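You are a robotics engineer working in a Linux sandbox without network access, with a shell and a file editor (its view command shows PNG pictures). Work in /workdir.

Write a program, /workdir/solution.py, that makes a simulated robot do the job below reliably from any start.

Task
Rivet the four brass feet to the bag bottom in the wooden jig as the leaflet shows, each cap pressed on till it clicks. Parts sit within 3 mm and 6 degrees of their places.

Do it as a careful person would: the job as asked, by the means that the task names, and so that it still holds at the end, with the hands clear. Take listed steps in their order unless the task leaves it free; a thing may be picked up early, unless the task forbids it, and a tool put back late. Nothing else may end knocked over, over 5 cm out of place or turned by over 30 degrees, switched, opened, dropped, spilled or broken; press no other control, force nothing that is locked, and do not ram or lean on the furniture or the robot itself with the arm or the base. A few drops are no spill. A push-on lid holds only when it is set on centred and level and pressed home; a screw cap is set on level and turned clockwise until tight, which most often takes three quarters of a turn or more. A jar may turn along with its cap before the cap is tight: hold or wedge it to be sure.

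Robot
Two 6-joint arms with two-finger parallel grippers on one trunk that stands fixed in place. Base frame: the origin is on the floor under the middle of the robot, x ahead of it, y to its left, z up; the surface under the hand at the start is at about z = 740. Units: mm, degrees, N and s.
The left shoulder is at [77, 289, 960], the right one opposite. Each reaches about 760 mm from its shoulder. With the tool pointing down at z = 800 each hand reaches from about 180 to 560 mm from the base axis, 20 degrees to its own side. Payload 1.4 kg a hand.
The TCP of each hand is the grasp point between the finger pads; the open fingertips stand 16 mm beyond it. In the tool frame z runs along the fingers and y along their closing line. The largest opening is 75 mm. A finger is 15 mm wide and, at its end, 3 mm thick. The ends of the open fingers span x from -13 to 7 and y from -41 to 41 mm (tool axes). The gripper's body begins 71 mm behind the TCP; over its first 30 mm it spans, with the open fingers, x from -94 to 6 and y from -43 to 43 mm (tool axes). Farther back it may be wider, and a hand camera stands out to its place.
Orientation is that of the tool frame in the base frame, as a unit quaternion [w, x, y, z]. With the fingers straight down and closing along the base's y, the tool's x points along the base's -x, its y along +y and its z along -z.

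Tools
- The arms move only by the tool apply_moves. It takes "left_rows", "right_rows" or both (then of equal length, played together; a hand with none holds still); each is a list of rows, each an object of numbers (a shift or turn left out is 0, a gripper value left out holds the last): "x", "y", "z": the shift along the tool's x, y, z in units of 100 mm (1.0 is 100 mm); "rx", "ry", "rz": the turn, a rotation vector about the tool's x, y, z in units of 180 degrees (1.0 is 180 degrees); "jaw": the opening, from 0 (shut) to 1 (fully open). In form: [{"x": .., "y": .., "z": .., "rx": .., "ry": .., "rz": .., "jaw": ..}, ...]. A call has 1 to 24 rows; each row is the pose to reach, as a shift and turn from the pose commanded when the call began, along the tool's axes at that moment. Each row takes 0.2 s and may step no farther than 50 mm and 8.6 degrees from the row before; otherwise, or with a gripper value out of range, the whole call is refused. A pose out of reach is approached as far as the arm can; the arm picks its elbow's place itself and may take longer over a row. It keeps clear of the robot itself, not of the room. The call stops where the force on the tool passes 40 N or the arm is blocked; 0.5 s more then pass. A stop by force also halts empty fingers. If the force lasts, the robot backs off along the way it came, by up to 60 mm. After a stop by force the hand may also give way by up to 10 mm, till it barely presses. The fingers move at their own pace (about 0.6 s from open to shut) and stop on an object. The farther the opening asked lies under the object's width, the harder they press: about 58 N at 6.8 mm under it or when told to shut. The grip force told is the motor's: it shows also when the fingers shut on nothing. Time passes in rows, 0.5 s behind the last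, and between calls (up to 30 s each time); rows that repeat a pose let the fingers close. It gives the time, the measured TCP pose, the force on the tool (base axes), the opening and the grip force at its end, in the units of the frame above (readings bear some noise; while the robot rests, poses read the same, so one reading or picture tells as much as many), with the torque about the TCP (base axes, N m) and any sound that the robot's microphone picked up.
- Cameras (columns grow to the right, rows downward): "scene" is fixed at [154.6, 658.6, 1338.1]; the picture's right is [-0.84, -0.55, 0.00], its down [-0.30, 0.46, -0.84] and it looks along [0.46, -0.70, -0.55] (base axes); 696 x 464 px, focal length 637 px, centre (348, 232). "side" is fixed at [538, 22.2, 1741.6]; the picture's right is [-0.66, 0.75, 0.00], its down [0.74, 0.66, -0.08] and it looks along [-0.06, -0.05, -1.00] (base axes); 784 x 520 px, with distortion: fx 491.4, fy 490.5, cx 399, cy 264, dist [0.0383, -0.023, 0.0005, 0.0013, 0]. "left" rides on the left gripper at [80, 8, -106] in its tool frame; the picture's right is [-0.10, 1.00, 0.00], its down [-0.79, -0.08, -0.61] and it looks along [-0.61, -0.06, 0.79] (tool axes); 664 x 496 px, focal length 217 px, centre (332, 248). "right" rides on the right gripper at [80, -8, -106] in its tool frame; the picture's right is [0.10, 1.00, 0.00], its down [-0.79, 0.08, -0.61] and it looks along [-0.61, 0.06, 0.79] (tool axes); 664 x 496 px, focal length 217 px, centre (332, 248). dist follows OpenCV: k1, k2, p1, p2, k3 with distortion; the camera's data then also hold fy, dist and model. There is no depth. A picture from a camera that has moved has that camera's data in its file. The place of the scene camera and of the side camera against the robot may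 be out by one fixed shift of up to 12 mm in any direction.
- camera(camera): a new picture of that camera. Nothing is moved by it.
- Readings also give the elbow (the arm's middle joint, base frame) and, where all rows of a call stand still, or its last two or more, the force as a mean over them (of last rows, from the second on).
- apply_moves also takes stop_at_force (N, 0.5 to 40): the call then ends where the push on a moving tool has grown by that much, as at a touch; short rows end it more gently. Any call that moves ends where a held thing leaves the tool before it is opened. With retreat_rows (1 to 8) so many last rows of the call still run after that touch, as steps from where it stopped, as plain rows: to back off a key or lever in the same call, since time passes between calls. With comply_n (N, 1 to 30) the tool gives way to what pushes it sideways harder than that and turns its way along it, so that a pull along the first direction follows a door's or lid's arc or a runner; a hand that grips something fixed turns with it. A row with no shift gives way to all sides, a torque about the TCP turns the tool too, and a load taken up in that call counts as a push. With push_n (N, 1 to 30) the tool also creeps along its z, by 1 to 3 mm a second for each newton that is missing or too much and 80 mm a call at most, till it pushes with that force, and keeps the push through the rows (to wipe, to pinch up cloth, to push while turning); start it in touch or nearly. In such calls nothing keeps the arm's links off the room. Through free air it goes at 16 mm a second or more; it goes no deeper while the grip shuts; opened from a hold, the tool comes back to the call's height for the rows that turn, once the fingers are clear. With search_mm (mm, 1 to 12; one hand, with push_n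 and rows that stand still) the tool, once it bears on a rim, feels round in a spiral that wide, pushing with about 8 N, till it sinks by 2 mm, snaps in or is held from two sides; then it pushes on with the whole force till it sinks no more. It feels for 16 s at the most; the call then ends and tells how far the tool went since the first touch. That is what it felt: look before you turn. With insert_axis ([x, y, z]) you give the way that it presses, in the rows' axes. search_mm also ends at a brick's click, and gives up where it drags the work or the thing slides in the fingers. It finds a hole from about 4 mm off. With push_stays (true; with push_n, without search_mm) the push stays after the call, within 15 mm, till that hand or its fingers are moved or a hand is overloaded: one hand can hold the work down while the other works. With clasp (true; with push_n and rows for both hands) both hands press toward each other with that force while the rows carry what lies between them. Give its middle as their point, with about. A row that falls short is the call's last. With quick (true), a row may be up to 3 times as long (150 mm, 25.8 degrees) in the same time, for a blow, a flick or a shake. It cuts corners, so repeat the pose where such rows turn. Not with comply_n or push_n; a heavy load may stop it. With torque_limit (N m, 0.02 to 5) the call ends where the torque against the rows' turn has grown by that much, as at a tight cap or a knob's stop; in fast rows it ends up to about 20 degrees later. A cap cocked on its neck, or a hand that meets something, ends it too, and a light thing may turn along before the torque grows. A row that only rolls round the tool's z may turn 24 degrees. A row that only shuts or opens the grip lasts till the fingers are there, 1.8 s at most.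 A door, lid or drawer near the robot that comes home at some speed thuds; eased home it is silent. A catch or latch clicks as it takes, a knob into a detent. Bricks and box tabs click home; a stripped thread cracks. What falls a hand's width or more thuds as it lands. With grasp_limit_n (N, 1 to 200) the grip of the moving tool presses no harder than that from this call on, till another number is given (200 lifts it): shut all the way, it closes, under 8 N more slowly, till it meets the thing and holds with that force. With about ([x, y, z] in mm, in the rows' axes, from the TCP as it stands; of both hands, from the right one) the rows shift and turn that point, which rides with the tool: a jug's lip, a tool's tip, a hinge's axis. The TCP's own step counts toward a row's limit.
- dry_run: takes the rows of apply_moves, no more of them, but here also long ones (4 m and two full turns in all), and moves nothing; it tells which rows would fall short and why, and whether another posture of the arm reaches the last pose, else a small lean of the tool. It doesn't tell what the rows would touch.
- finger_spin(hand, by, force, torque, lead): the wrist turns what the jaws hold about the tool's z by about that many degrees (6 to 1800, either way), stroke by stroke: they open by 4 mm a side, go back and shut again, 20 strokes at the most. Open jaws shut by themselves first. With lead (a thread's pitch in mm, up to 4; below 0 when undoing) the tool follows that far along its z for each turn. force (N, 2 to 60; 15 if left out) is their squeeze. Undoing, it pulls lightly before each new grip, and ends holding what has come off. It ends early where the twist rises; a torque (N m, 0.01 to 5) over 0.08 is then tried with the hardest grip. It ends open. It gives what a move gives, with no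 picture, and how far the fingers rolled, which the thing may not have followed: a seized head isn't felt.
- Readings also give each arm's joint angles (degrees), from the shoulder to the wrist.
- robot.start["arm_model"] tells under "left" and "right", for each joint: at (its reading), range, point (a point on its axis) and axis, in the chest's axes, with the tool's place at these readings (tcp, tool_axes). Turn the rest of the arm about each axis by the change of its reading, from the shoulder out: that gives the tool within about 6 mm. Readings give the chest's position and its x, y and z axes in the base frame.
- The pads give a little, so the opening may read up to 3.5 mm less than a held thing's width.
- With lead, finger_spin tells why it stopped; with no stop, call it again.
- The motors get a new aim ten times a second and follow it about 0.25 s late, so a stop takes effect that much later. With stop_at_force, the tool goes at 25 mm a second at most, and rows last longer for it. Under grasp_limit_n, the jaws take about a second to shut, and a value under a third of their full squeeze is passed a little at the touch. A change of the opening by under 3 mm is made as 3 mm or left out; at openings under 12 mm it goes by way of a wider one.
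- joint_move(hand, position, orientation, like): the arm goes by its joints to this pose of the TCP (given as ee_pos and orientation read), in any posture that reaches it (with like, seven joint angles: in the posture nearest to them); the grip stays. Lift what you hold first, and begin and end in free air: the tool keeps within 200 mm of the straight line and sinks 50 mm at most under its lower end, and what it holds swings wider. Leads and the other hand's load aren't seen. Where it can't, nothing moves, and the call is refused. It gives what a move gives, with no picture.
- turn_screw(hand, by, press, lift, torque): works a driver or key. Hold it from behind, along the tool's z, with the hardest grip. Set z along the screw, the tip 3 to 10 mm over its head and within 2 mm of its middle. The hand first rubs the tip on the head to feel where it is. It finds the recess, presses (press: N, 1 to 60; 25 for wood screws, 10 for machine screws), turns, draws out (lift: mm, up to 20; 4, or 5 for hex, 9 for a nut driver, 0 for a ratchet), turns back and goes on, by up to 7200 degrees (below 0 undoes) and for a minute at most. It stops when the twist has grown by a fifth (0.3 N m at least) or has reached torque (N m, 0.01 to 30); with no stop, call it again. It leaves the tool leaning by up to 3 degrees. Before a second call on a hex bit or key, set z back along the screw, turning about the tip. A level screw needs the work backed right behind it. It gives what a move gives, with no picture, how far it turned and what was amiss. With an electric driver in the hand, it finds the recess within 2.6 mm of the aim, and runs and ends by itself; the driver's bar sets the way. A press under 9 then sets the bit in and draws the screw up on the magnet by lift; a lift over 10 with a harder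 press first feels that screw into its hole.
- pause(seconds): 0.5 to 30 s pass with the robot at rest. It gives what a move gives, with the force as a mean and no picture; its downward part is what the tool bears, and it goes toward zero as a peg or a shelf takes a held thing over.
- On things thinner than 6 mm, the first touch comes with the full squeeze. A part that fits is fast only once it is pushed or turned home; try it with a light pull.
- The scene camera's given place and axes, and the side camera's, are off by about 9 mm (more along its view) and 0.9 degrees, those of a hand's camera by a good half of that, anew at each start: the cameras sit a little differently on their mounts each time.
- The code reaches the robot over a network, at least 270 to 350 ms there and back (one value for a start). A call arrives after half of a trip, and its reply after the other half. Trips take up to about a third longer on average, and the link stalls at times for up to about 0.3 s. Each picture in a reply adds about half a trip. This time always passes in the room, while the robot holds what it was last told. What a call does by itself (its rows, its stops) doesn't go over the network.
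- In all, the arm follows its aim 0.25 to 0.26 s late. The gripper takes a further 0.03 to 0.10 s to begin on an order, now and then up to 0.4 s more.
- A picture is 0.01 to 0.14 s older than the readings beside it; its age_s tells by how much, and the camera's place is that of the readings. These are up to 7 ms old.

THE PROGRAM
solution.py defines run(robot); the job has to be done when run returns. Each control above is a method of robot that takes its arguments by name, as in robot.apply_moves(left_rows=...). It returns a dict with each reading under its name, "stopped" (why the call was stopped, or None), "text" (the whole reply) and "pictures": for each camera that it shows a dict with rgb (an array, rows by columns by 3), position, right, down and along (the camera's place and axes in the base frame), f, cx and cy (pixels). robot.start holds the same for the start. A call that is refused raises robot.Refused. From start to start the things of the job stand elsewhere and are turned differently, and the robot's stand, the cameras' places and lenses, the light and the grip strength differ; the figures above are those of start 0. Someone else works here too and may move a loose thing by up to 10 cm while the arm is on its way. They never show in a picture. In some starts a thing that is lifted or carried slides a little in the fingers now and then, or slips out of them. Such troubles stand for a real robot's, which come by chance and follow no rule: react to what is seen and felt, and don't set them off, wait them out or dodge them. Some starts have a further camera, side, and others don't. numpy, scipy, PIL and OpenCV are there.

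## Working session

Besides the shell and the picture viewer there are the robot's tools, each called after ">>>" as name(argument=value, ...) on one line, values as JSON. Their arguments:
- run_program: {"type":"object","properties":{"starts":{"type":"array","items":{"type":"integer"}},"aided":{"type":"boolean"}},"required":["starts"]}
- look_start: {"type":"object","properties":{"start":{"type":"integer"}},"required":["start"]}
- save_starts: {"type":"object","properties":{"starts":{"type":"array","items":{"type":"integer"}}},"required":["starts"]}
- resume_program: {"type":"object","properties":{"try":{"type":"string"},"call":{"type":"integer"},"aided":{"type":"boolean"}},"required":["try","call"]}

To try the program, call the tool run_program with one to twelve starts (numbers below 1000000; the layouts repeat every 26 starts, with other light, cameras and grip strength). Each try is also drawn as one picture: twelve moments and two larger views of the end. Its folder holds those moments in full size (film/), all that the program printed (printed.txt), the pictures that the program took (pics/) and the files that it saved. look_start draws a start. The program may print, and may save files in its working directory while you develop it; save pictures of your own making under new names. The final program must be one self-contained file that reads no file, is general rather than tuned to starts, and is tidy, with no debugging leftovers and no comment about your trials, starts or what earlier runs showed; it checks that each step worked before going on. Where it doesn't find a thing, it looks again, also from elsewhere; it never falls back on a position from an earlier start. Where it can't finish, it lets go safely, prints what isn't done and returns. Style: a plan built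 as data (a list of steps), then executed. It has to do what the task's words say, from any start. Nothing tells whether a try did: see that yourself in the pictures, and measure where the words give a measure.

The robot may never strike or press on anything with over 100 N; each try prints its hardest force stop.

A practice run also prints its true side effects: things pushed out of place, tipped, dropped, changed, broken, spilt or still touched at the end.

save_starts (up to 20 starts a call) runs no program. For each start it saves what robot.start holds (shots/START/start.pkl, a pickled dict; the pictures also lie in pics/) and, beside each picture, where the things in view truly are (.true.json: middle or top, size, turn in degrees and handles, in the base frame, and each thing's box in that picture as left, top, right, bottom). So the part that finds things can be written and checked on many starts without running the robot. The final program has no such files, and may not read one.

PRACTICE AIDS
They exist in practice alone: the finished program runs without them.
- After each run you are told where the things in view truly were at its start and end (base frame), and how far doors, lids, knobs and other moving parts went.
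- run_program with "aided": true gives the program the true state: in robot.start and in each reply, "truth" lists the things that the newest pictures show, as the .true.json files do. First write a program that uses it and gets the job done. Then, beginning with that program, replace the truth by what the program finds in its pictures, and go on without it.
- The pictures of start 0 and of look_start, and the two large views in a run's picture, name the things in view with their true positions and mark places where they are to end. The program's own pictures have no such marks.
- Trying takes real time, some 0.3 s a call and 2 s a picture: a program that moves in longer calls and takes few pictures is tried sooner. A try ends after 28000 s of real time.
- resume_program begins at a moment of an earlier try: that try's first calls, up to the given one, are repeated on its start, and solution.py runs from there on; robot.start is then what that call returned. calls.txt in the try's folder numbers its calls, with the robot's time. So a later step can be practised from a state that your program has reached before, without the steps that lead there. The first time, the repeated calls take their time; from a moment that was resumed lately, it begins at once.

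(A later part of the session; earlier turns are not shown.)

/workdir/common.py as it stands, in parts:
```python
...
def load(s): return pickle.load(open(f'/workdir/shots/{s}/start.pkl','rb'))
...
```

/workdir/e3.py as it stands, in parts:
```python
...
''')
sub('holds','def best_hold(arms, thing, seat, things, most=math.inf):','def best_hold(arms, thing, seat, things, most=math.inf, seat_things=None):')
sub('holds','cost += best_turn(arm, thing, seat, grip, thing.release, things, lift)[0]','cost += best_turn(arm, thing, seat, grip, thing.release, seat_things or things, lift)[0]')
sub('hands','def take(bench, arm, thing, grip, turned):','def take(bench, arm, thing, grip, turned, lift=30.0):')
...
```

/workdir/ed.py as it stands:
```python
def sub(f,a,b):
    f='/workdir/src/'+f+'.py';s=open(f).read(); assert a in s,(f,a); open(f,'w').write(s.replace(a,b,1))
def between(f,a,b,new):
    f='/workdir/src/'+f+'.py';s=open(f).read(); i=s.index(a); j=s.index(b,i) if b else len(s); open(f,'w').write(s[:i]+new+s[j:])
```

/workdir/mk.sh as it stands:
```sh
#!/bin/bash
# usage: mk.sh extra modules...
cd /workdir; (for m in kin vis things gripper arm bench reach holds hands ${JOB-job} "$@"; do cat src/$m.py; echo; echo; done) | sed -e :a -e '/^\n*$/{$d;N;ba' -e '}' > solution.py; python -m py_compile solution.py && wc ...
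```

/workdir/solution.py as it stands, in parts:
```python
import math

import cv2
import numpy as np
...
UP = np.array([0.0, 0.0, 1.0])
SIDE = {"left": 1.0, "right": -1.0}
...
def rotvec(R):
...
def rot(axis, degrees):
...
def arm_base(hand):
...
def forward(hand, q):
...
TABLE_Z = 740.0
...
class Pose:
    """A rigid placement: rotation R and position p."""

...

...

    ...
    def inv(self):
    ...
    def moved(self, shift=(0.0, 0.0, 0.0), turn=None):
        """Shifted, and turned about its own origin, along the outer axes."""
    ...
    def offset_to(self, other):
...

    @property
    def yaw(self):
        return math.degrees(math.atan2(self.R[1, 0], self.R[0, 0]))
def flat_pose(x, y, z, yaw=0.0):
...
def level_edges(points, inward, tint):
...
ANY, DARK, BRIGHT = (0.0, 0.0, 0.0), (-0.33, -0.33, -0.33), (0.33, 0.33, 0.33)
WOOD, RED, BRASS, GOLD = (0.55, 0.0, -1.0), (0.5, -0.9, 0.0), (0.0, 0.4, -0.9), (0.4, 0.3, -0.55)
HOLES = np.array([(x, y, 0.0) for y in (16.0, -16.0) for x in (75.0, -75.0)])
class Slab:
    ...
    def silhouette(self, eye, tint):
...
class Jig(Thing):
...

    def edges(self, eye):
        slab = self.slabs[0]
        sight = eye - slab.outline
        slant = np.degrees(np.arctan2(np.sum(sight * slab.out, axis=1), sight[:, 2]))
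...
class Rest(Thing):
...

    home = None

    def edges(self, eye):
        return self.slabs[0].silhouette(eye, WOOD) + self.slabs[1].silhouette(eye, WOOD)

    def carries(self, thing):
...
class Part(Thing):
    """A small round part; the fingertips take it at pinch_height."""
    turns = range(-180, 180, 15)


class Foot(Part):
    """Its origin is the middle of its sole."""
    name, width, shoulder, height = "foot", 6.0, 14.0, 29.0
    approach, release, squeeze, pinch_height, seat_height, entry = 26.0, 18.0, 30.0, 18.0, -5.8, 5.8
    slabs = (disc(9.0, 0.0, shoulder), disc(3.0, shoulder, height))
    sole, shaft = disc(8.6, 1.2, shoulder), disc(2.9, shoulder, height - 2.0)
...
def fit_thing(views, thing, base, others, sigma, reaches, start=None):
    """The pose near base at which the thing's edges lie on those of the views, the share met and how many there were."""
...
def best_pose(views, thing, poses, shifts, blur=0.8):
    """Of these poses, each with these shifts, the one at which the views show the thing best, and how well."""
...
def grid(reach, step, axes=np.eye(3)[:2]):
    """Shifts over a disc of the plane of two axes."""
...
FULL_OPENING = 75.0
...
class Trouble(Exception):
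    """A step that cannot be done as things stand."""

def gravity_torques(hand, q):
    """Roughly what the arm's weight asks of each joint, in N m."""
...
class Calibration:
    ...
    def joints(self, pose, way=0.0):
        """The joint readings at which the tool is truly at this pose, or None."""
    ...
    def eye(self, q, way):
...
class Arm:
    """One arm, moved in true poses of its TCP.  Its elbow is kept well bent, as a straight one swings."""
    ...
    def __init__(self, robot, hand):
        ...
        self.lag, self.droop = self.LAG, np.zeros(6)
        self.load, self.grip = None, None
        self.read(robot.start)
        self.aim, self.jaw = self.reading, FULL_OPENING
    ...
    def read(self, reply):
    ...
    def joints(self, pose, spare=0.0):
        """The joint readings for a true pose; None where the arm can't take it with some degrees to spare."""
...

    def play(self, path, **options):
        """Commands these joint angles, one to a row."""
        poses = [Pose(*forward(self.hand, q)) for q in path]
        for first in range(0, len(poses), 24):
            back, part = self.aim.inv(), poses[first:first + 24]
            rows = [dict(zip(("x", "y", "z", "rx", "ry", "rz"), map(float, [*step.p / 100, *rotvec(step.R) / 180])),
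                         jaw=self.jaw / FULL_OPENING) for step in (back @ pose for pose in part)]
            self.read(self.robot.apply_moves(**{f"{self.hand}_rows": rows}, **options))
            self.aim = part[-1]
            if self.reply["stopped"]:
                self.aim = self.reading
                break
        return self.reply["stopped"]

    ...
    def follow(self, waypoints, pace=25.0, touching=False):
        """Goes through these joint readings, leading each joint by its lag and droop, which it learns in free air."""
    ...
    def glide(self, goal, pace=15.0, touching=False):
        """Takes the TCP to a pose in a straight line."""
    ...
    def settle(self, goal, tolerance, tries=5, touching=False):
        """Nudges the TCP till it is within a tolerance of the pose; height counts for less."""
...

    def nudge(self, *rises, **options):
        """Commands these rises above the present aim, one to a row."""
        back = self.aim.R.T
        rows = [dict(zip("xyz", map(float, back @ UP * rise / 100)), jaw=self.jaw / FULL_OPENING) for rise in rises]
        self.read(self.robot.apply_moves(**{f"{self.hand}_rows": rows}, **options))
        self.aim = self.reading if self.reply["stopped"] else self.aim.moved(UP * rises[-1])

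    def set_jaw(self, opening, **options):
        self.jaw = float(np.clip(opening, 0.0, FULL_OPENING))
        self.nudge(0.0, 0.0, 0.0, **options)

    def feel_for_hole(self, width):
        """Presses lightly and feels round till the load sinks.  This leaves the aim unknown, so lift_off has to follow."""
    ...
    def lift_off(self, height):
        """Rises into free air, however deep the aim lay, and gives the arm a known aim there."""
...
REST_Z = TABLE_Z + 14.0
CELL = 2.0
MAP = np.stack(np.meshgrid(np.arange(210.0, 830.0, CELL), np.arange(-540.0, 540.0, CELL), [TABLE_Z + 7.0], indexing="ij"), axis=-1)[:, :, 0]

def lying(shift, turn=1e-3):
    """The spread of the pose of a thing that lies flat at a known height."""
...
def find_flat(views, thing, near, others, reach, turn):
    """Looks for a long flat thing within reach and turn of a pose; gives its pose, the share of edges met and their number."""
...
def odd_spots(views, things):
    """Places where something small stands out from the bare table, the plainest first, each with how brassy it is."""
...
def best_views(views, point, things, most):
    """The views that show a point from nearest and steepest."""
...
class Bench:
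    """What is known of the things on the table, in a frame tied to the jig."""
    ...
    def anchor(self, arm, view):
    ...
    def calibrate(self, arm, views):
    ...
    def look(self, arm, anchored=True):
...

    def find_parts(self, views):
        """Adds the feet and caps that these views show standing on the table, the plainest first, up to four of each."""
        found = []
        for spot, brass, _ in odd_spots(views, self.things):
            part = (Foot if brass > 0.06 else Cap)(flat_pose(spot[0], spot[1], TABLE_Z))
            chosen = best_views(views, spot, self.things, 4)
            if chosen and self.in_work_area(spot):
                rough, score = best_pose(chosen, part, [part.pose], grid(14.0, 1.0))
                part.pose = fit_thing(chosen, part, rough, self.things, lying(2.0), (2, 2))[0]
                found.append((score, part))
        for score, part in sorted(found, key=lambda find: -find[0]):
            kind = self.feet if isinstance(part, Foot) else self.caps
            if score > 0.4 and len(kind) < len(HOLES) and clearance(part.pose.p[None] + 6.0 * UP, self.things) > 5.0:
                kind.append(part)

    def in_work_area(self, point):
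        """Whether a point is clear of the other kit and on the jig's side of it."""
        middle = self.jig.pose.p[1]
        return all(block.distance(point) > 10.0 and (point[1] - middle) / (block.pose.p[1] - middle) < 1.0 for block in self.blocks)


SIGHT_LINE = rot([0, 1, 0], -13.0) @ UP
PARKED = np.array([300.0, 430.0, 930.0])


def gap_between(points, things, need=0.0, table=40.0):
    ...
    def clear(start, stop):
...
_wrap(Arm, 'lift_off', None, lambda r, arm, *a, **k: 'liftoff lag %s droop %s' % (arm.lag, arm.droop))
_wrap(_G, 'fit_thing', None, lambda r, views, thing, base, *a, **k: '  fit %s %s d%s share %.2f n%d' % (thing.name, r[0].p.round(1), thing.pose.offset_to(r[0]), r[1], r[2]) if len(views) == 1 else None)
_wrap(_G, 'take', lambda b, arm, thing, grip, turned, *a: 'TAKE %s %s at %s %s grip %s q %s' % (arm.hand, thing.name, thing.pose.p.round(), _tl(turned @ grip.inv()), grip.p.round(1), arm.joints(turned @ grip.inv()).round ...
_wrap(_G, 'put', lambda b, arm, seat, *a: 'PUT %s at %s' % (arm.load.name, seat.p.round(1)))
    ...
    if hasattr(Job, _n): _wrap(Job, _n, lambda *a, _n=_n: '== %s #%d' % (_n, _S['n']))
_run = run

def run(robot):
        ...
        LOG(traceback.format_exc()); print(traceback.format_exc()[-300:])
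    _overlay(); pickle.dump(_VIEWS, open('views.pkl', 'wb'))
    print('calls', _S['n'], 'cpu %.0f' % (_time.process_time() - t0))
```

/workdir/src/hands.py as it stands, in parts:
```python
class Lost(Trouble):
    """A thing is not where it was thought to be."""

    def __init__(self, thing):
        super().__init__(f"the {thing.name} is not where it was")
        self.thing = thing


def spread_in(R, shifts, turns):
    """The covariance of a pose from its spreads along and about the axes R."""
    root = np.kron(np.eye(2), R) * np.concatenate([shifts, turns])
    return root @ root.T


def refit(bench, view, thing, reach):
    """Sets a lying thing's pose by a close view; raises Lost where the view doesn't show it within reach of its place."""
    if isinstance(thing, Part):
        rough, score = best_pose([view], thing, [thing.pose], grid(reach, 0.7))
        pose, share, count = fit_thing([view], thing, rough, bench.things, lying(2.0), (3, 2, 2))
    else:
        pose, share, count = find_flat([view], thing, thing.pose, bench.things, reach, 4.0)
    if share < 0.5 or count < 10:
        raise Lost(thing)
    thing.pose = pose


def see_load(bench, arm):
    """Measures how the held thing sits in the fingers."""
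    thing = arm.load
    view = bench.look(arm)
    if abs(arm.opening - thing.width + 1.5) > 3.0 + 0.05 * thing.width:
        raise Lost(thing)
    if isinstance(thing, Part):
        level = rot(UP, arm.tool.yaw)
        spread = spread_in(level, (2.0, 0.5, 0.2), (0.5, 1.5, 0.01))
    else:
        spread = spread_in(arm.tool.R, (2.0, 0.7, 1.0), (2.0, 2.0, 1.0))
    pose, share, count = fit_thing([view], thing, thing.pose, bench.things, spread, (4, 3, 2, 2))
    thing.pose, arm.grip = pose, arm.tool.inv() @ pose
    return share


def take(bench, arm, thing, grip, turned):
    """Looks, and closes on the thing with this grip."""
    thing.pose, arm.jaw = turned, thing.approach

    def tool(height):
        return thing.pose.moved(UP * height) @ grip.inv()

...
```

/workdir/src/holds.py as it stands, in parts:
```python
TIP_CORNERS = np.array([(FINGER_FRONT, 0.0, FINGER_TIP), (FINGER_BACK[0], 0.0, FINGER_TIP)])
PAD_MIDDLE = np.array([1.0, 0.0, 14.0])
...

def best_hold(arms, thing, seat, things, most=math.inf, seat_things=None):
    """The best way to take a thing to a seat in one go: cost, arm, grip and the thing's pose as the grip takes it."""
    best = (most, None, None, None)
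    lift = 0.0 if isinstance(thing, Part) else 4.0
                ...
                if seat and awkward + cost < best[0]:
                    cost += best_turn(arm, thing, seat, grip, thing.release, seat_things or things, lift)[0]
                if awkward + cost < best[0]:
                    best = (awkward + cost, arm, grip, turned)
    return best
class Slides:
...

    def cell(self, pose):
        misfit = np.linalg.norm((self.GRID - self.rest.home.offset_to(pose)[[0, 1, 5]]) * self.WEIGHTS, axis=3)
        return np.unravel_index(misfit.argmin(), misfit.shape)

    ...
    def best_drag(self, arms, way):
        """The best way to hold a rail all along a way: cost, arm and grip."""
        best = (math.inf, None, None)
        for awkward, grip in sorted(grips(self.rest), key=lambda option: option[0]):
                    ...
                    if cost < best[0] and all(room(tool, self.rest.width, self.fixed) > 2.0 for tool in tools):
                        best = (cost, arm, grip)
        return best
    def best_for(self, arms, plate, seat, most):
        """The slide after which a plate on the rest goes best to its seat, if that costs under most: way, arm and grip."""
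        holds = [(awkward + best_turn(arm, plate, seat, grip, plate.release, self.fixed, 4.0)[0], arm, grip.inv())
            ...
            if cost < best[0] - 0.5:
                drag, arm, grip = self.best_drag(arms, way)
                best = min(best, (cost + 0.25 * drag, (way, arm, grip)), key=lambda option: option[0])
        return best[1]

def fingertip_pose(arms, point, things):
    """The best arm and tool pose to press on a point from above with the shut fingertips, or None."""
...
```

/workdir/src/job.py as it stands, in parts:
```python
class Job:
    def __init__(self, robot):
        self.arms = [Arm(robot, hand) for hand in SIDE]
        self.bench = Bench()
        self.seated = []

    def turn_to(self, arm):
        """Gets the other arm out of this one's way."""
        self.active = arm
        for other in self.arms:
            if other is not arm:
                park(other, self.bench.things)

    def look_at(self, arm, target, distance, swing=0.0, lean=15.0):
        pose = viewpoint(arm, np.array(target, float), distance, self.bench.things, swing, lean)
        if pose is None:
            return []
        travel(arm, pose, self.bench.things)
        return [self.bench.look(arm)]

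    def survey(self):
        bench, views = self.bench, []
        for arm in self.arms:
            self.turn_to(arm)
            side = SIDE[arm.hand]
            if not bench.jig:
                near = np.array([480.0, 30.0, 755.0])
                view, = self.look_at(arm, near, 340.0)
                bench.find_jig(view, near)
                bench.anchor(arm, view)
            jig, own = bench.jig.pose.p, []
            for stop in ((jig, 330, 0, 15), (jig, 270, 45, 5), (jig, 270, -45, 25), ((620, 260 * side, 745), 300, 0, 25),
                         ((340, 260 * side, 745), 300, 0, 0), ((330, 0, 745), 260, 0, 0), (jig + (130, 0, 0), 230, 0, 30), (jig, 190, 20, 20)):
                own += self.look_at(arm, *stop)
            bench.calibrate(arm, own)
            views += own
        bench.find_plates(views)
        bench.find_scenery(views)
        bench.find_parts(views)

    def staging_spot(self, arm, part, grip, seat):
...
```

View /workdir/v/m.png

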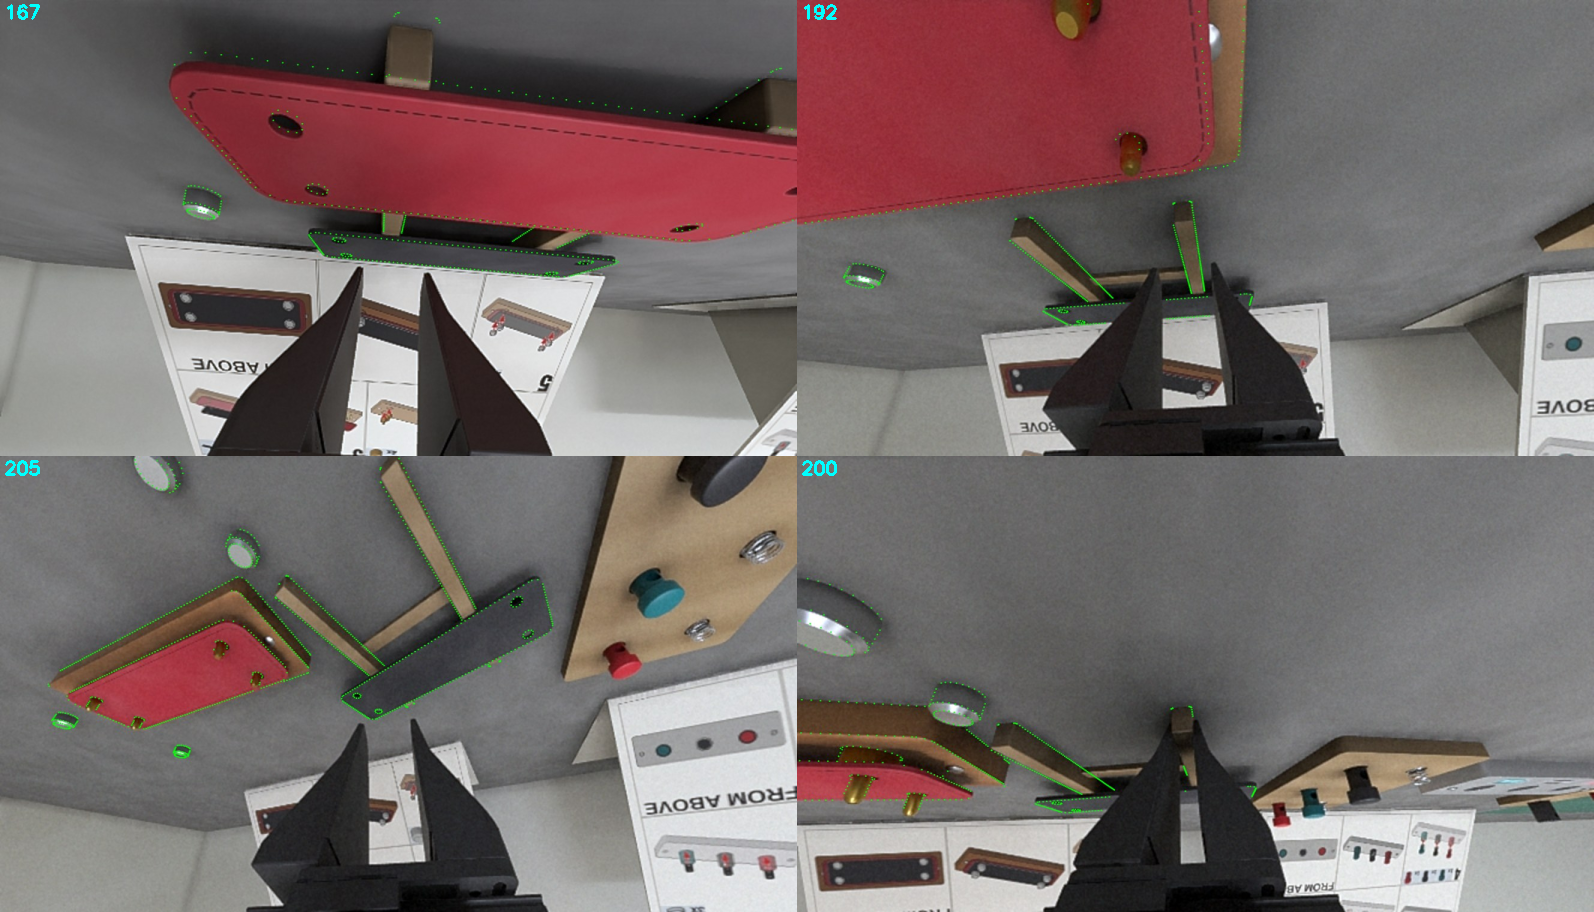

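```bash
cd /workdir && cat > /tmp/e.py <<'E'
import sys; sys.path.insert(0,'/workdir')
from ed import *
sub('kin','import math\n','import math\nfrom collections import namedtuple\n')
sub('things','''        return self.slabs[0].silhouette(eye, WOOD) + self.slabs[1].silhouette(eye, WOOD)''','''        left, right = (level_edges(rail.outline, -rail.out, PALE_WOOD) for rail in self.slabs[:2])
        return left + right''')
sub('things','WOOD, RED, BRASS, GOLD = (0.55, 0.0, -1.0), ','WOOD, PALE_WOOD = (0.55, 0.0, -1.0), (0.6, 0.3, -0.3)\nRED, BRASS, GOLD = ')
sub('things','''    home = None

''','''    home = None

''')
sub('things','''(0.0,)
''','''(0.0,)
''')
sub('things','''    turns = range(-180, 180, 15)
''','''    turns = range(-180, 180, 15)

    def stances(self):
        """The ways it can come to rest on a level top whose middle is the origin."""
        body = self.slabs[0]
        on_side = Pose((-body.top / 2, 0.0, body.radius), rot([0, 1, 0], 90.0))
        return [Pose()] + [flat_pose(0.0, 0.0, 0.0, yaw) @ on_side for yaw in range(0, 360, 20)]
''')
sub('things','''    def edges(self, eye):
        body, crown = self.slabs
''','''    def stances(self):
        return super().stances() + [Pose(UP * self.height, rot([0, 1, 0], 180.0))]

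    def edges(self, eye):
        body, crown = self.slabs
''')
sub('arm','''def gravity_torques''','''class Lost(Trouble):
    """A thing is not where it was thought to be."""

    def __init__(self, thing):
        super().__init__(f"the {thing.name} is not where it was")
        self.thing = thing


def gravity_torques''')
sub('arm','''        self.load, self.grip = None, None
''','''        self.load, self.grip, self.clicks = None, None, 0
''')
sub('arm','''"], 2))
''','''"], 2))
        self.clicks += any(sound in line for line in reply["text"].splitlines() if "heard" in line for sound in ("snap", "click"))

    def move(self, rows, aim, **options):
        """Plays rows that end at this aim; raises Lost where the load leaves the fingers."""
        self.read(self.robot.apply_moves(**{f"{self.hand}_rows": [dict(row, jaw=self.jaw / FULL_OPENING) for row in rows]}, **options))
        self.aim = self.reading if self.reply["stopped"] else aim
        self.check_load()

    def check_load(self):
        if self.load and abs(self.opening - self.load.width + 1.0) > 3.0 + 0.05 * self.load.width:
            raise Lost(self.load)
''')
between('arm','    def play(','    @property\n    def aimed_joints','''    def play(self, path, **options):
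        """Commands these joint angles, one to a row; tells why it was stopped, if it was."""
        poses = [Pose(*forward(self.hand, q)) for q in path]
        for first in range(0, len(poses), 24):
            part = poses[first:first + 24]
            steps = [self.aim.inv() @ pose for pose in part]
            self.move([dict(zip(("x", "y", "z", "rx", "ry", "rz"), map(float, [*step.p / 100, *rotvec(step.R) / 180]))) for step in steps],
                      part[-1], **options)
            if self.reply["stopped"]:
                break
        return self.reply["stopped"]

''')
between('arm','    def nudge(','    def feel_for_hole','''    def nudge(self, *rises, **options):
        """Commands these rises above the present aim, one to a row."""
        up = self.aim.R.T @ UP
        self.move([dict(zip("xyz", map(float, up * rise / 100))) for rise in rises], self.aim.moved(UP * rises[-1]), **options)

    def set_jaw(self, opening, **options):
        self.jaw = float(np.clip(opening, 0.0, FULL_OPENING))
        self.play([self.q - self.droop] * 3, **options)

''')
sub('arm','''        self.aim = self.reading
        self.read(self.robot.joint_move''','''        self.aim = self.reading
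        self.read(self.robot.joint_move''')
between('holds','def fingertip_pose',None,'')
open('/workdir/src/holds.py','w').write(open('/workdir/src/holds.py').read()) if 0 else None
s=open('/workdir/src/holds.py').read().rstrip()+'\n';open('/workdir/src/holds.py','w').write(s)
sub('holds','''TIP_CORNERS =''','''Hold = namedtuple("Hold", "cost arm grip pose")
TIP_CORNERS =''')
sub('holds','best = (most, None, None, None)','best = Hold(most, None, None, None)')
sub('holds','best = (awkward + cost, arm, grip, turned)','best = Hold(awkward + cost, arm, grip, turned)')
sub('holds','''def best_hold(arms, thing, seat, things, most=math.inf, seat_things=None):
    """The best way to take a thing to a seat in one go: cost, arm, grip and the thing's pose as the grip takes it."""''','''def best_hold(arms, thing, seat, things, most=math.inf):
    """The best way to take a thing to a seat in one go, with the thing's pose as the grip takes it; it has no arm where there is none."""''')
sub('holds','seat_things or things','things')
open('/workdir/src/hands.py','w').write('''def spread_in(R, shifts, turns):
    """The covariance of a pose from its spreads along and about the axes R."""
    root = np.kron(np.eye(2), R) * np.concatenate([shifts, turns])
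    return root @ root.T


def refit(bench, views, thing, reach):
    """Sets a lying thing's pose by close views; tells whether they show it within reach of its place."""
    if not views:
        return False
    if isinstance(thing, Part):
        rough, _ = best_pose(views, thing, [thing.pose], grid(reach, 0.7))
        pose, share, count = fit_thing(views, thing, rough, bench.things, lying(2.0), (3, 2, 2))
    else:
        pose, share, count = find_flat(views, thing, thing.pose, bench.things, reach, 4.0)
    if share >= 0.55 and count >= 10:
        thing.pose = pose
    return thing.pose is pose


def look_at(bench, arm, target, distance, swing=0.0, lean=15.0):
    """A list of one view of the target, or of none where the arm has no viewpoint for it."""
    pose = viewpoint(arm, np.array(target, float), distance, bench.things, swing, lean)
    if pose is None:
        return []
    travel(arm, pose, bench.things)
    return [bench.look(arm)]


def see_load(bench, arm):
    """Measures how the held thing sits in the fingers, searching farther where it seems to have slid."""
    thing, view = arm.load, bench.look(arm)
    axes = arm.tool.R
    turns = (0.5, 1.5, 0.5) if isinstance(thing, Part) else (2.0, 2.0, 1.0)
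    spread = spread_in(axes, (2.0, 0.6, 1.0), turns)
    pose, share, _ = fit_thing([view], thing, thing.pose, bench.things, spread, (4, 3, 2, 2))
    if share < 0.65:
        pads = arm.tool(PAD_MIDDLE)
        swung = [Pose(pads).moved(turn=axes[:, 1] * angle) @ Pose(-pads) @ thing.pose for angle in (0, -3, 3, -6, 6, -10, 10, -15, 15)]
        rough, _ = best_pose([view], thing, swung, grid(9.0, 0.7, axes.T[::2]))
        slid, better, _ = fit_thing([view], thing, rough, bench.things, spread, (3, 2, 2))
        pose = slid if better > share + 0.12 else pose
    thing.pose, arm.grip = pose, arm.tool.inv() @ pose


def take(bench, thing, hold):
    """Looks, and closes on the thing; raises Lost where it is gone."""
    arm = hold.arm
    thing.pose, arm.jaw = hold.pose, thing.approach

    def tool(height):
        return thing.pose.moved(UP * height) @ hold.grip.inv()

    travel(arm, tool(30.0 + thing.height), bench.things)
    seen = refit(bench, [bench.look(arm)], thing, 12.0)
    if not seen:
        if not refit(bench, look_at(bench, arm, thing.pose.p, 200.0), thing, 12.0):
            raise Lost(thing)
        travel(arm, tool(30.0 + thing.height), bench.things)
    arm.glide(tool(14.0), 8.0)
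    if seen and not refit(bench, [bench.look(arm, False)], thing, 3.0):
        arm.glide(tool(30.0 + thing.height))
        if not refit(bench, [bench.look(arm)], thing, 3.0):
            raise Lost(thing)
        arm.glide(tool(14.0), 8.0)
    arm.settle(tool(0.0), 1.3, 4)
    arm.set_jaw(0.0, grasp_limit_n=thing.squeeze)
    arm.load, arm.grip = thing, arm.tool.inv() @ thing.pose
    arm.grip.p[1] = hold.grip.p[1]
    arm.check_load()
    see_load(bench, arm)


def lift(bench, arm):
    arm.glide(arm.tool.moved(UP * 22.0), 8.0)
    see_load(bench, arm)


def let_go(arm):
    """Opens the fingers and lifts them clear."""
    opening, arm.load = arm.load.release, None
    arm.set_jaw(opening)
    arm.lift_off(30.0)


def press_home(arm):
    """Presses down harder and harder till a click is heard or the push is as hard as it may be, then eases off."""
    start, clicks, depth = arm.tool.p[2], arm.clicks, 0.0
    while arm.clicks == clicks and depth < 75.0 and arm.force[2] < 30.0:
        arm.nudge(-4.0, -8.0, -12.0, -12.0)
        depth += 12.0
        if arm.reply["stopped"]:
            return
    ease = depth - (start - arm.tool.p[2])
    arm.nudge(ease / 3, 2 * ease / 3, ease)


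def put(bench, arm, seat, entry=0.0):
    """Sets the held thing down at a seat that it enters over the last entry millimetres, and keeps hold of it."""
    thing = arm.load
    others = [other for other in bench.things if other is not thing]
    drop = 3 if isinstance(thing, Part) else 9
    seat = best_turn(arm, thing, seat, arm.grip, thing.release, others, drop, 1.0)[1]
    if seat is None:
        raise Trouble(f"the {thing.name} can't be brought to its place as it is held")

    def tool(height):
        return seat.moved(UP * height) @ arm.grip.inv()

    def entered():
        see_load(bench, arm)
        return not entry or (thing.pose.p - seat.p)[2] < max(0.65 * entry, lowest + 2.0)

    travel(arm, tool(entry + 20.0), bench.things)
    see_load(bench, arm)
    for attempt in range(4):
        arm.glide(tool(entry + 7.0), 5.0)
        see_load(bench, arm)
        arm.settle(tool(entry + 3.0), 0.9, 4)
        lowest = next((h for h in range(drop) if room(tool(h), thing.release, others) > -1.0), drop)
        arm.glide(tool(lowest - 2.0), 3.0, True)
        if entered():
            return seat
        if attempt:
            arm.feel_for_hole(4.0)
            if entered():
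                return seat
            arm.lift_off(12.0)
    raise Trouble(f"the {thing.name} does not go into its place")


def slide(bench, slides, way, hold):
    """Takes the rest by a rail and slides it along a way, with the plates that lie on it."""
    arm, rest = hold.arm, bench.rest
    take(bench, rest, hold)
    places = [rest.pose.inv() @ plate.pose for plate in slides.load]
    try:
        line = [arm.calibration.joints(pose.moved(UP * 0.5) @ arm.grip.inv()) for pose in way[1:]]
        if not arm.follow([q for q in line if q is not None], 8.0, True):
            arm.settle(way[-1].moved(UP * 0.5) @ arm.grip.inv(), 2.5, 2, True)
        let_go(arm)
    finally:
        rest.pose = flat_pose(*rest.pose.p[:2], REST_Z, rest.pose.yaw)
        for plate, place in zip(slides.load, places):
            plate.pose = rest.pose @ place
    views = look_at(bench, arm, rest.pose.p, 220.0, 0.0, 25.0)
    for thing in [rest] + slides.load:
        refit(bench, views, thing, 12.0)


def sits_at(thing, seat):
    """Whether a thing's pose is that of its seat, however it is turned there."""
    points = HOLES if isinstance(thing, Plate) else np.array([[0.0, 0.0, 0.0], [0.0, 0.0, thing.height]])
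    misfit = np.abs(thing.pose(points)[:, None] - seat(points)).max(axis=2).min(axis=1)
    return misfit.max() < 2.3


def inspect(bench, arm, thing):
    """Measures from two sides how a thing that was just set down lies; raises Lost where it isn't seen."""
    views = [view for swing in (30.0, -30.0) for view in look_at(bench, arm, thing.pose.p, 180.0, swing)]
    rough, _ = best_pose(views, thing, [thing.pose.moved(UP * rise) for rise in np.arange(0.0, thing.entry + 1.0, 1.5)], grid(5.0, 1.0))
    spread = (2.0, 2.0, 2.0, 3.0, 3.0, 1e-3 if isinstance(thing, Part) else 2.0)
    thing.pose, share, _ = max((fit_thing(views, thing, pose, bench.things, spread, (3, 2, 2)) for pose in (thing.pose, rough)), key=lambda fit: fit[1])
    if share < 0.45:
        raise Lost(thing)
''')
sub('holds','''        """The best way to hold a rail all along a way: cost, arm and grip."""
        best = (math.inf, None, None)''','''        """The best way to hold a rail all along a way."""
        best = Hold(math.inf, None, None, None)''')
sub('holds','best = (cost, arm, grip)','best = Hold(cost, arm, grip, way[0])')
sub('holds','''if that costs under most: way, arm and grip."""''','''if that costs under most: the way and the hold."""''')
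sub('holds','''                drag, arm, grip = self.best_drag(arms, way)
                best = min(best, (cost + 0.25 * drag, (way, arm, grip)), key=lambda option: option[0])''','''                drag = self.best_drag(arms, way)
                best = min(best, (cost + 0.3 * drag.cost, (way, drag)), key=lambda option: option[0])''')
between('bench','    def find_parts(','    def in_work_area','''    def find_parts(self, views):
        """Adds the feet and caps that these views show standing on the table, the plainest first, up to four of each."""
        found = []
        for spot, brass, _ in odd_spots(views, self.things):
            chosen = best_views(views, spot, self.things, 4)
            for kind in (Foot, Cap)[:1 if brass > 0.04 else 2] if chosen and self.in_work_area(spot) else ():
                part = kind(flat_pose(spot[0], spot[1], TABLE_Z))
                rough, score = best_pose(chosen, part, [part.pose], grid(14.0, 1.0))
                part.pose = fit_thing(chosen, part, rough, self.things, lying(2.0), (2, 2))[0]
                found.append((score, part))
        for score, part in sorted(found, key=lambda find: -find[0]):
            kind = self.feet if isinstance(part, Foot) else self.caps
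            if score > 0.42 and len(kind) < len(HOLES) and gap_between(part.pose.p[None] + 6.0 * UP, self.things) > 5.0:
                kind.append(part)

    def find_again(self, views, thing):
        """Looks for a plate or the rest round its last place, at each height at which it may lie flat; tells whether it is found."""
        levels = [REST_Z] if thing is self.rest else [REST_Z, TABLE_Z, *(self.jig.pose.p[2] + np.array([thing.seat_height, 16.0, PERCH.p[2]]))]
        fits = [find_flat(views[:4], thing, flat_pose(*thing.pose.p[:2], z, thing.pose.yaw), self.things, 110.0, 24.0) for z in levels]
        pose, share, _ = max(fits, key=lambda fit: fit[1] * min(fit[2], 150))
        if share > 0.6:
            thing.pose = pose
        return share > 0.6

''')
sub('bench','CELL = 2.0\n','PERCH = Pose((9.0, 0.0, Foot.seat_height + Foot.height))\nCELL = 2.0\n')
open('/workdir/src/job.py','w').write('''class Job:
    """The steps of the job.  Each raises Trouble unless it has seen that it worked, and may be begun again."""

    def __init__(self, robot):
        self.arms = [Arm(robot, hand) for hand in SIDE]
        self.bench = Bench()
        self.seated, self.missed_at = [], None

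    def turn_to(self, arm):
        """Gets the other arm out of this one's way."""
        for other in self.arms:
            if other is not arm:
                park(other, self.bench.things)

    def tour(self, arm, stops):
        """Views from this arm; each stop is a target, a distance, a swing and a lean."""
        self.turn_to(arm)
        return [view for stop in stops for view in look_at(self.bench, arm, *stop)]

    def look_round(self, point):
        """Views of a point and what lies round it."""
        arm = min(self.arms, key=lambda arm: np.linalg.norm(point - arm_base(arm.hand)) + 0.1 * np.linalg.norm(point - arm.tool.p))
        return self.tour(arm, [((*point[:2], REST_Z), *stop) for stop in ((290, 0, 10), (210, 45, 15), (210, -45, 15), (220, 0, 35))])

    def look_all_over(self):
        return [view for arm in self.arms for view in self.tour(
            arm, [((x, y * SIDE[arm.hand], TABLE_Z), 260, 0, lean) for x, lean in ((330, 0), (490, 10), (660, 30)) for y in (50, 210, 370)])]

    def find_jig(self):
        bench = self.bench
        for arm in self.arms:
            for y, distance, swing in ((30, 340, 0), (-40, 300, 30), (60, 380, -30)):
                near = np.array([480.0, y * SIDE[arm.hand], REST_Z])
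                for view in self.tour(arm, [(near, distance, swing, 15)]):
                    bench.find_jig(view, near)
                    if bench.jig:
                        return bench.anchor(arm, view)
        raise Trouble("the jig is not to be seen")

    def survey(self):
        """Calibrates each arm on the jig and finds everything else."""
        bench, views, jig = self.bench, [], self.bench.jig.pose.p
        for arm in self.arms:
            side = SIDE[arm.hand]
            own = self.tour(arm, [(jig, 330, 0, 15), (jig, 270, 45, 5), (jig, 270, -45, 25), ((620, 260 * side, TABLE_Z), 300, 0, 25),
                                  ((340, 260 * side, TABLE_Z), 300, 0, 0), ((330, 0, TABLE_Z), 260, 0, 0),
                                  (jig + (130, 0, 0), 230, 0, 30), (jig, 190, 20, 20)])
            bench.calibrate(arm, own)
            views += own
        for _ in range(2):
            bench.find_plates(views)
            if bench.rest:
                bench.find_scenery(views)
                bench.find_parts(views)
            if len(bench.feet + bench.caps) == 2 * len(HOLES):
                return
            views += self.look_all_over()
        if not bench.rest:
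            raise Trouble("the red panel and the stiffener are not to be seen")

    def loose(self, kind):
        """The parts of a kind that have yet to be seated; looks for those that are missing."""
        parts = self.bench.feet if kind is Foot else self.bench.caps
        views = []
        if len(parts) < len(HOLES) and self.missed_at is not None:
            views += self.look_round(self.missed_at)
            self.bench.find_parts(views)
        if len(parts) < len(HOLES):
            self.bench.find_parts(views + self.look_all_over())
        if all(part in self.seated for part in parts):
            raise Trouble(f"a {kind.name} is missing")
        return [part for part in parts if part not in self.seated]

    def seat_of(self, kind, hole=None):
        return self.bench.jig.pose @ Pose(UP * kind.seat_height + (0.0 if hole is None else HOLES[hole]))

    def carry(self, thing, hold, seat, entry=0.0):
        """Takes a thing to a seat, or back again where it doesn't go in."""
        bench, arm = self.bench, hold.arm
        if not arm:
            raise Trouble(f"neither hand can take the {thing.name}")
        self.turn_to(arm)
        take(bench, thing, hold)
        origin = thing.pose
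        lift(bench, arm)
        try:
            seat = put(bench, arm, seat, entry)
        except Trouble as trouble:
            if not isinstance(trouble, Lost):
                put(bench, arm, origin)
                let_go(arm)
            raise
        if isinstance(thing, Cap) and entry:
            press_home(arm)
        let_go(arm)
        thing.pose = seat

    def stage(self, part, seat):
        """Sets a part down at a free place from which it goes easily to its seat."""
        bench = self.bench
        hold = best_hold(self.arms, part, None, bench.things)
        others = [thing for thing in bench.things if thing is not part]
        spots = [flat_pose(x, y, TABLE_Z) for x in range(320, 581, 20) for y in range(-320, 321, 20) if hold.arm]
        spots = [spot for spot in spots if min(thing.distance(spot.p + 6.0 * UP) for thing in others) > 40.0 and bench.in_work_area(spot.p)]
        spots.sort(key=lambda spot: np.linalg.norm(spot.p - seat.p + (70.0, 0.0, 0.0)) + 0.3 * np.linalg.norm(spot.p - part.pose.p))
        for spot in spots:
            if best_turn(hold.arm, part, spot, hold.grip, part.release, others)[0] < 3.0:
                if best_hold(self.arms, type(part)(spot), seat, others, 3.5).arm:
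                    return self.carry(part, hold, spot)
        raise Trouble(f"the {part.name} can't be brought nearer")

    def fetch(self, parts, seat):
        """Takes the handiest of these parts to a seat; gives the part and the arm."""
        def handiest(goal, most):
            return min(((part, best_hold(self.arms, part, goal, self.bench.things, most)) for part in parts), key=lambda option: option[1].cost)

        part, hold = handiest(seat, 4.5)
        if not hold.arm:
            part = handiest(None, math.inf)[0]
            self.stage(part, seat)
            hold = best_hold(self.arms, part, seat, self.bench.things)
        self.carry(part, hold, seat, part.entry)
        return part, hold.arm

    def confirm(self, arm, thing, seat):
        inspect(self.bench, arm, thing)
        if not sits_at(thing, seat):
            raise Trouble(f"the {thing.name} does not sit right")

    def seat_foot(self, hole):
        seat, feet = self.seat_of(Foot, hole), self.loose(Foot)
        foot = next((foot for foot in feet if sits_at(foot, seat)), None)
        if not foot:
            foot, arm = self.fetch([foot for foot in feet if np.linalg.norm(foot.pose.p - seat.p) < 20.0] or feet, seat)
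            self.confirm(arm, foot, seat)
        self.seated.append(foot)

    def rivet(self, hole):
        bench, seat, caps = self.bench, self.seat_of(Cap, hole), self.loose(Cap)
        clicks = sum(arm.clicks for arm in self.arms)
        cap = next((cap for cap in caps if np.linalg.norm((cap.pose.p - seat.p)[:2]) < 3.0 and cap.tilt < 20.0), None)
        if cap:
            hold = best_hold(self.arms, cap, None, bench.things)
            arm = hold.arm
            self.turn_to(arm)
            take(bench, cap, hold)
            press_home(arm)
            let_go(arm)
        else:
            cap, arm = self.fetch(caps, seat)
        self.confirm(arm, cap, seat)
        if sum(arm.clicks for arm in self.arms) == clicks:
            raise Trouble("the cap did not click")
        self.seated.append(cap)

    def bring_nearer(self, plate, seat):
        """Slides the rest, or perches the plate on the posts, so that a hand can take it by its middle."""
        bench = self.bench
        perch = bench.jig.pose @ PERCH
        relay = best_hold(self.arms, plate, perch, bench.things)
        if bench.rest.carries(plate):
            slides = Slides(bench.rest, bench.things)
            found = slides.best_for(self.arms, plate, seat, min(relay.cost - 1.0, 14.0))
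            if found:
                self.turn_to(found[1].arm)
                return slide(bench, slides, *found)
        caps = [cap for cap in bench.caps if cap.pose.p[0] > bench.jig.pose.p[0] and bench.rest.distance(cap.pose.p) < 220.0]
        if caps and not relay.arm:
            return self.stage(min(caps, key=lambda cap: bench.rest.distance(cap.pose.p)), self.seat_of(Cap))
        self.carry(plate, relay, perch)

    def lay_plate(self, name):
        plate = getattr(self.bench, name)
        seat = self.seat_of(plate)
        for _ in range(0 if sits_at(plate, seat) else 5):
            hold = best_hold(self.arms, plate, seat, self.bench.things, 6.0)
            if hold.arm:
                self.carry(plate, hold, seat, plate.entry)
                self.confirm(hold.arm, plate, seat)
                break
            self.bring_nearer(plate, seat)
        if not sits_at(plate, seat):
            raise Trouble(f"the {plate.name} is out of reach")
        self.seated.append(plate)

    def return_rest(self):
        bench, rest = self.bench, self.bench.rest

        def astray():
            return np.linalg.norm(rest.home.offset_to(rest.pose)[[0, 1, 5]] * (1.0, 1.0, 1.7)) > 25.0

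        if astray():
            slides = Slides(rest, bench.things)
            way = slides.way(slides.cell(rest.home, np.isfinite(slides.lengths)))
            hold = slides.best_drag(self.arms, way)
            if hold.arm and len(way) > 1:
                self.turn_to(hold.arm)
                slide(bench, slides, way, hold)
        if astray():
            raise Trouble("the rest is not back in its place")

    def withdraw(self):
        for arm in self.arms:
            park(arm, self.bench.things)

    def recover(self, trouble):
        """Frees the hands, and looks for what was lost."""
        bench = self.bench
        lost = [trouble.thing] if isinstance(trouble, Lost) else []
        for arm in self.arms:
            if arm.load:
                if arm.load not in lost:
                    lost.append(arm.load)
                    arm.nudge(*np.arange(-5.0, -90.0, -5.0), stop_at_force=6.0)
                let_go(arm)
            elif arm.tool.p[2] < TABLE_Z + 70.0:
                arm.lift_off(30.0)
        for thing in lost:
            self.missed_at = thing.pose.p
            if isinstance(thing, Part):
                (bench.feet if isinstance(thing, Foot) else bench.caps).remove(thing)
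            elif not bench.find_again(self.look_round(self.missed_at), thing):
                bench.find_again(best_views(self.look_all_over(), self.missed_at, [], 4), thing)


Step = namedtuple("Step", "goal action arguments")
PLAN = [
    Step("find the jig", Job.find_jig, ()),
    Step("find the parts", Job.survey, ()),
    *(Step(f"stand foot {hole + 1} in its pocket", Job.seat_foot, (hole,)) for hole in range(len(HOLES))),
    Step("lay the red panel on the feet", Job.lay_plate, ("panel",)),
    Step("lay the stiffener on the panel", Job.lay_plate, ("stiffener",)),
    Step("put the panel rest back", Job.return_rest, ()),
    *(Step(f"press cap {hole + 1} on till it clicks", Job.rivet, (hole,)) for hole in range(len(HOLES))),
    Step("take the hands clear", Job.withdraw, ()),
]
TRIES = 6


def attempt(job, step, troubles):
    """Tries a step, recovering after each trouble; tells whether it got done."""
    for _ in range(TRIES):
        try:
            step.action(job, *step.arguments)
            return True
        except troubles as trouble:
            print(f"{step.goal}: {trouble}")
            try:
                job.recover(trouble)
            except troubles as further:
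                print(f"recovering: {further}")
    return False


def run(robot):
    job, troubles = Job(robot), (Trouble, robot.Refused)
    for number, step in enumerate(PLAN):
        if not attempt(job, step, troubles):
            attempt(job, PLAN[-1], troubles)
            print("Not done:", "; ".join(step.goal for step in PLAN[number:-1]))
            return
    print("All four feet are riveted.")
''')
sub('holds','''    def cell(self, pose):
        misfit = np.linalg.norm((self.GRID - self.rest.home.offset_to(pose)[[0, 1, 5]]) * self.WEIGHTS, axis=3)
        return np.unravel_index(misfit.argmin(), misfit.shape)''','''    def cell(self, pose, among=True):
        misfit = np.linalg.norm((self.GRID - self.rest.home.offset_to(pose)[[0, 1, 5]]) * self.WEIGHTS, axis=3)
        return np.unravel_index(np.where(among, misfit, np.inf).argmin(), misfit.shape)''')
between('devlog',"_wrap(_G, 'take'","_run = run","""_wrap(_G, 'take', lambda b, thing, h: 'TAKE %s %s at %s cost %.1f %s grip %s q %s' % (h.arm.hand, thing.name, thing.pose.p.round(), h.cost, _tl(h.pose @ h.grip.inv()), h.grip.p.round(1), h.arm.joints(h.pose @ h.grip.inv()).round()))
_wrap(_G, 'put', lambda b, arm, seat, *a: 'PUT %s at %s' % (arm.load.name, seat.p.round(1)))
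_wrap(_G, 'slide', lambda b, s, way, h: 'SLIDE to %s' % b.rest.home.offset_to(way[-1]).round())
_wrap(_G, 'see_load', None, lambda r, b, arm, *a: '  load at %s tilt %.1f grip %s' % (arm.load.pose.p.round(1), arm.load.tilt, arm.grip.p))
_wrap(Job, 'confirm', lambda j, arm, t, seat: 'confirm', lambda r, j, arm, t, seat: 'CONFIRMED %s %s tilt %.1f' % (t.name, t.pose.p - seat.p, t.tilt))
_wrap(Job, 'recover', lambda j, t: 'RECOVER #%d %r' % (_S['n'], t), lambda *a: TRUTH())
_wrap(Job, 'loose', None, lambda r, j, k: 'loose %s' % [(p.pose.p.round().tolist(), round(p.tilt)) for p in r])
_wrap(_G, 'attempt', lambda j, s, *a: '== %s #%d' % (s.goal, _S['n']))
""")
sub('devlog',"'fit %s" if 0 else "if len(views) == 1 else None)","if len(views) <= 2 else None)")
sub('devlog',"    _overlay(); pickle","    TRUTH(); _overlay(); pickle")
E
python /tmp/e.py && ./mk.sh devlog && python -m pyflakes solution.py 2>&1 | head
```

```text
1887 solution.py
python3.13: No module named pyflakes
```

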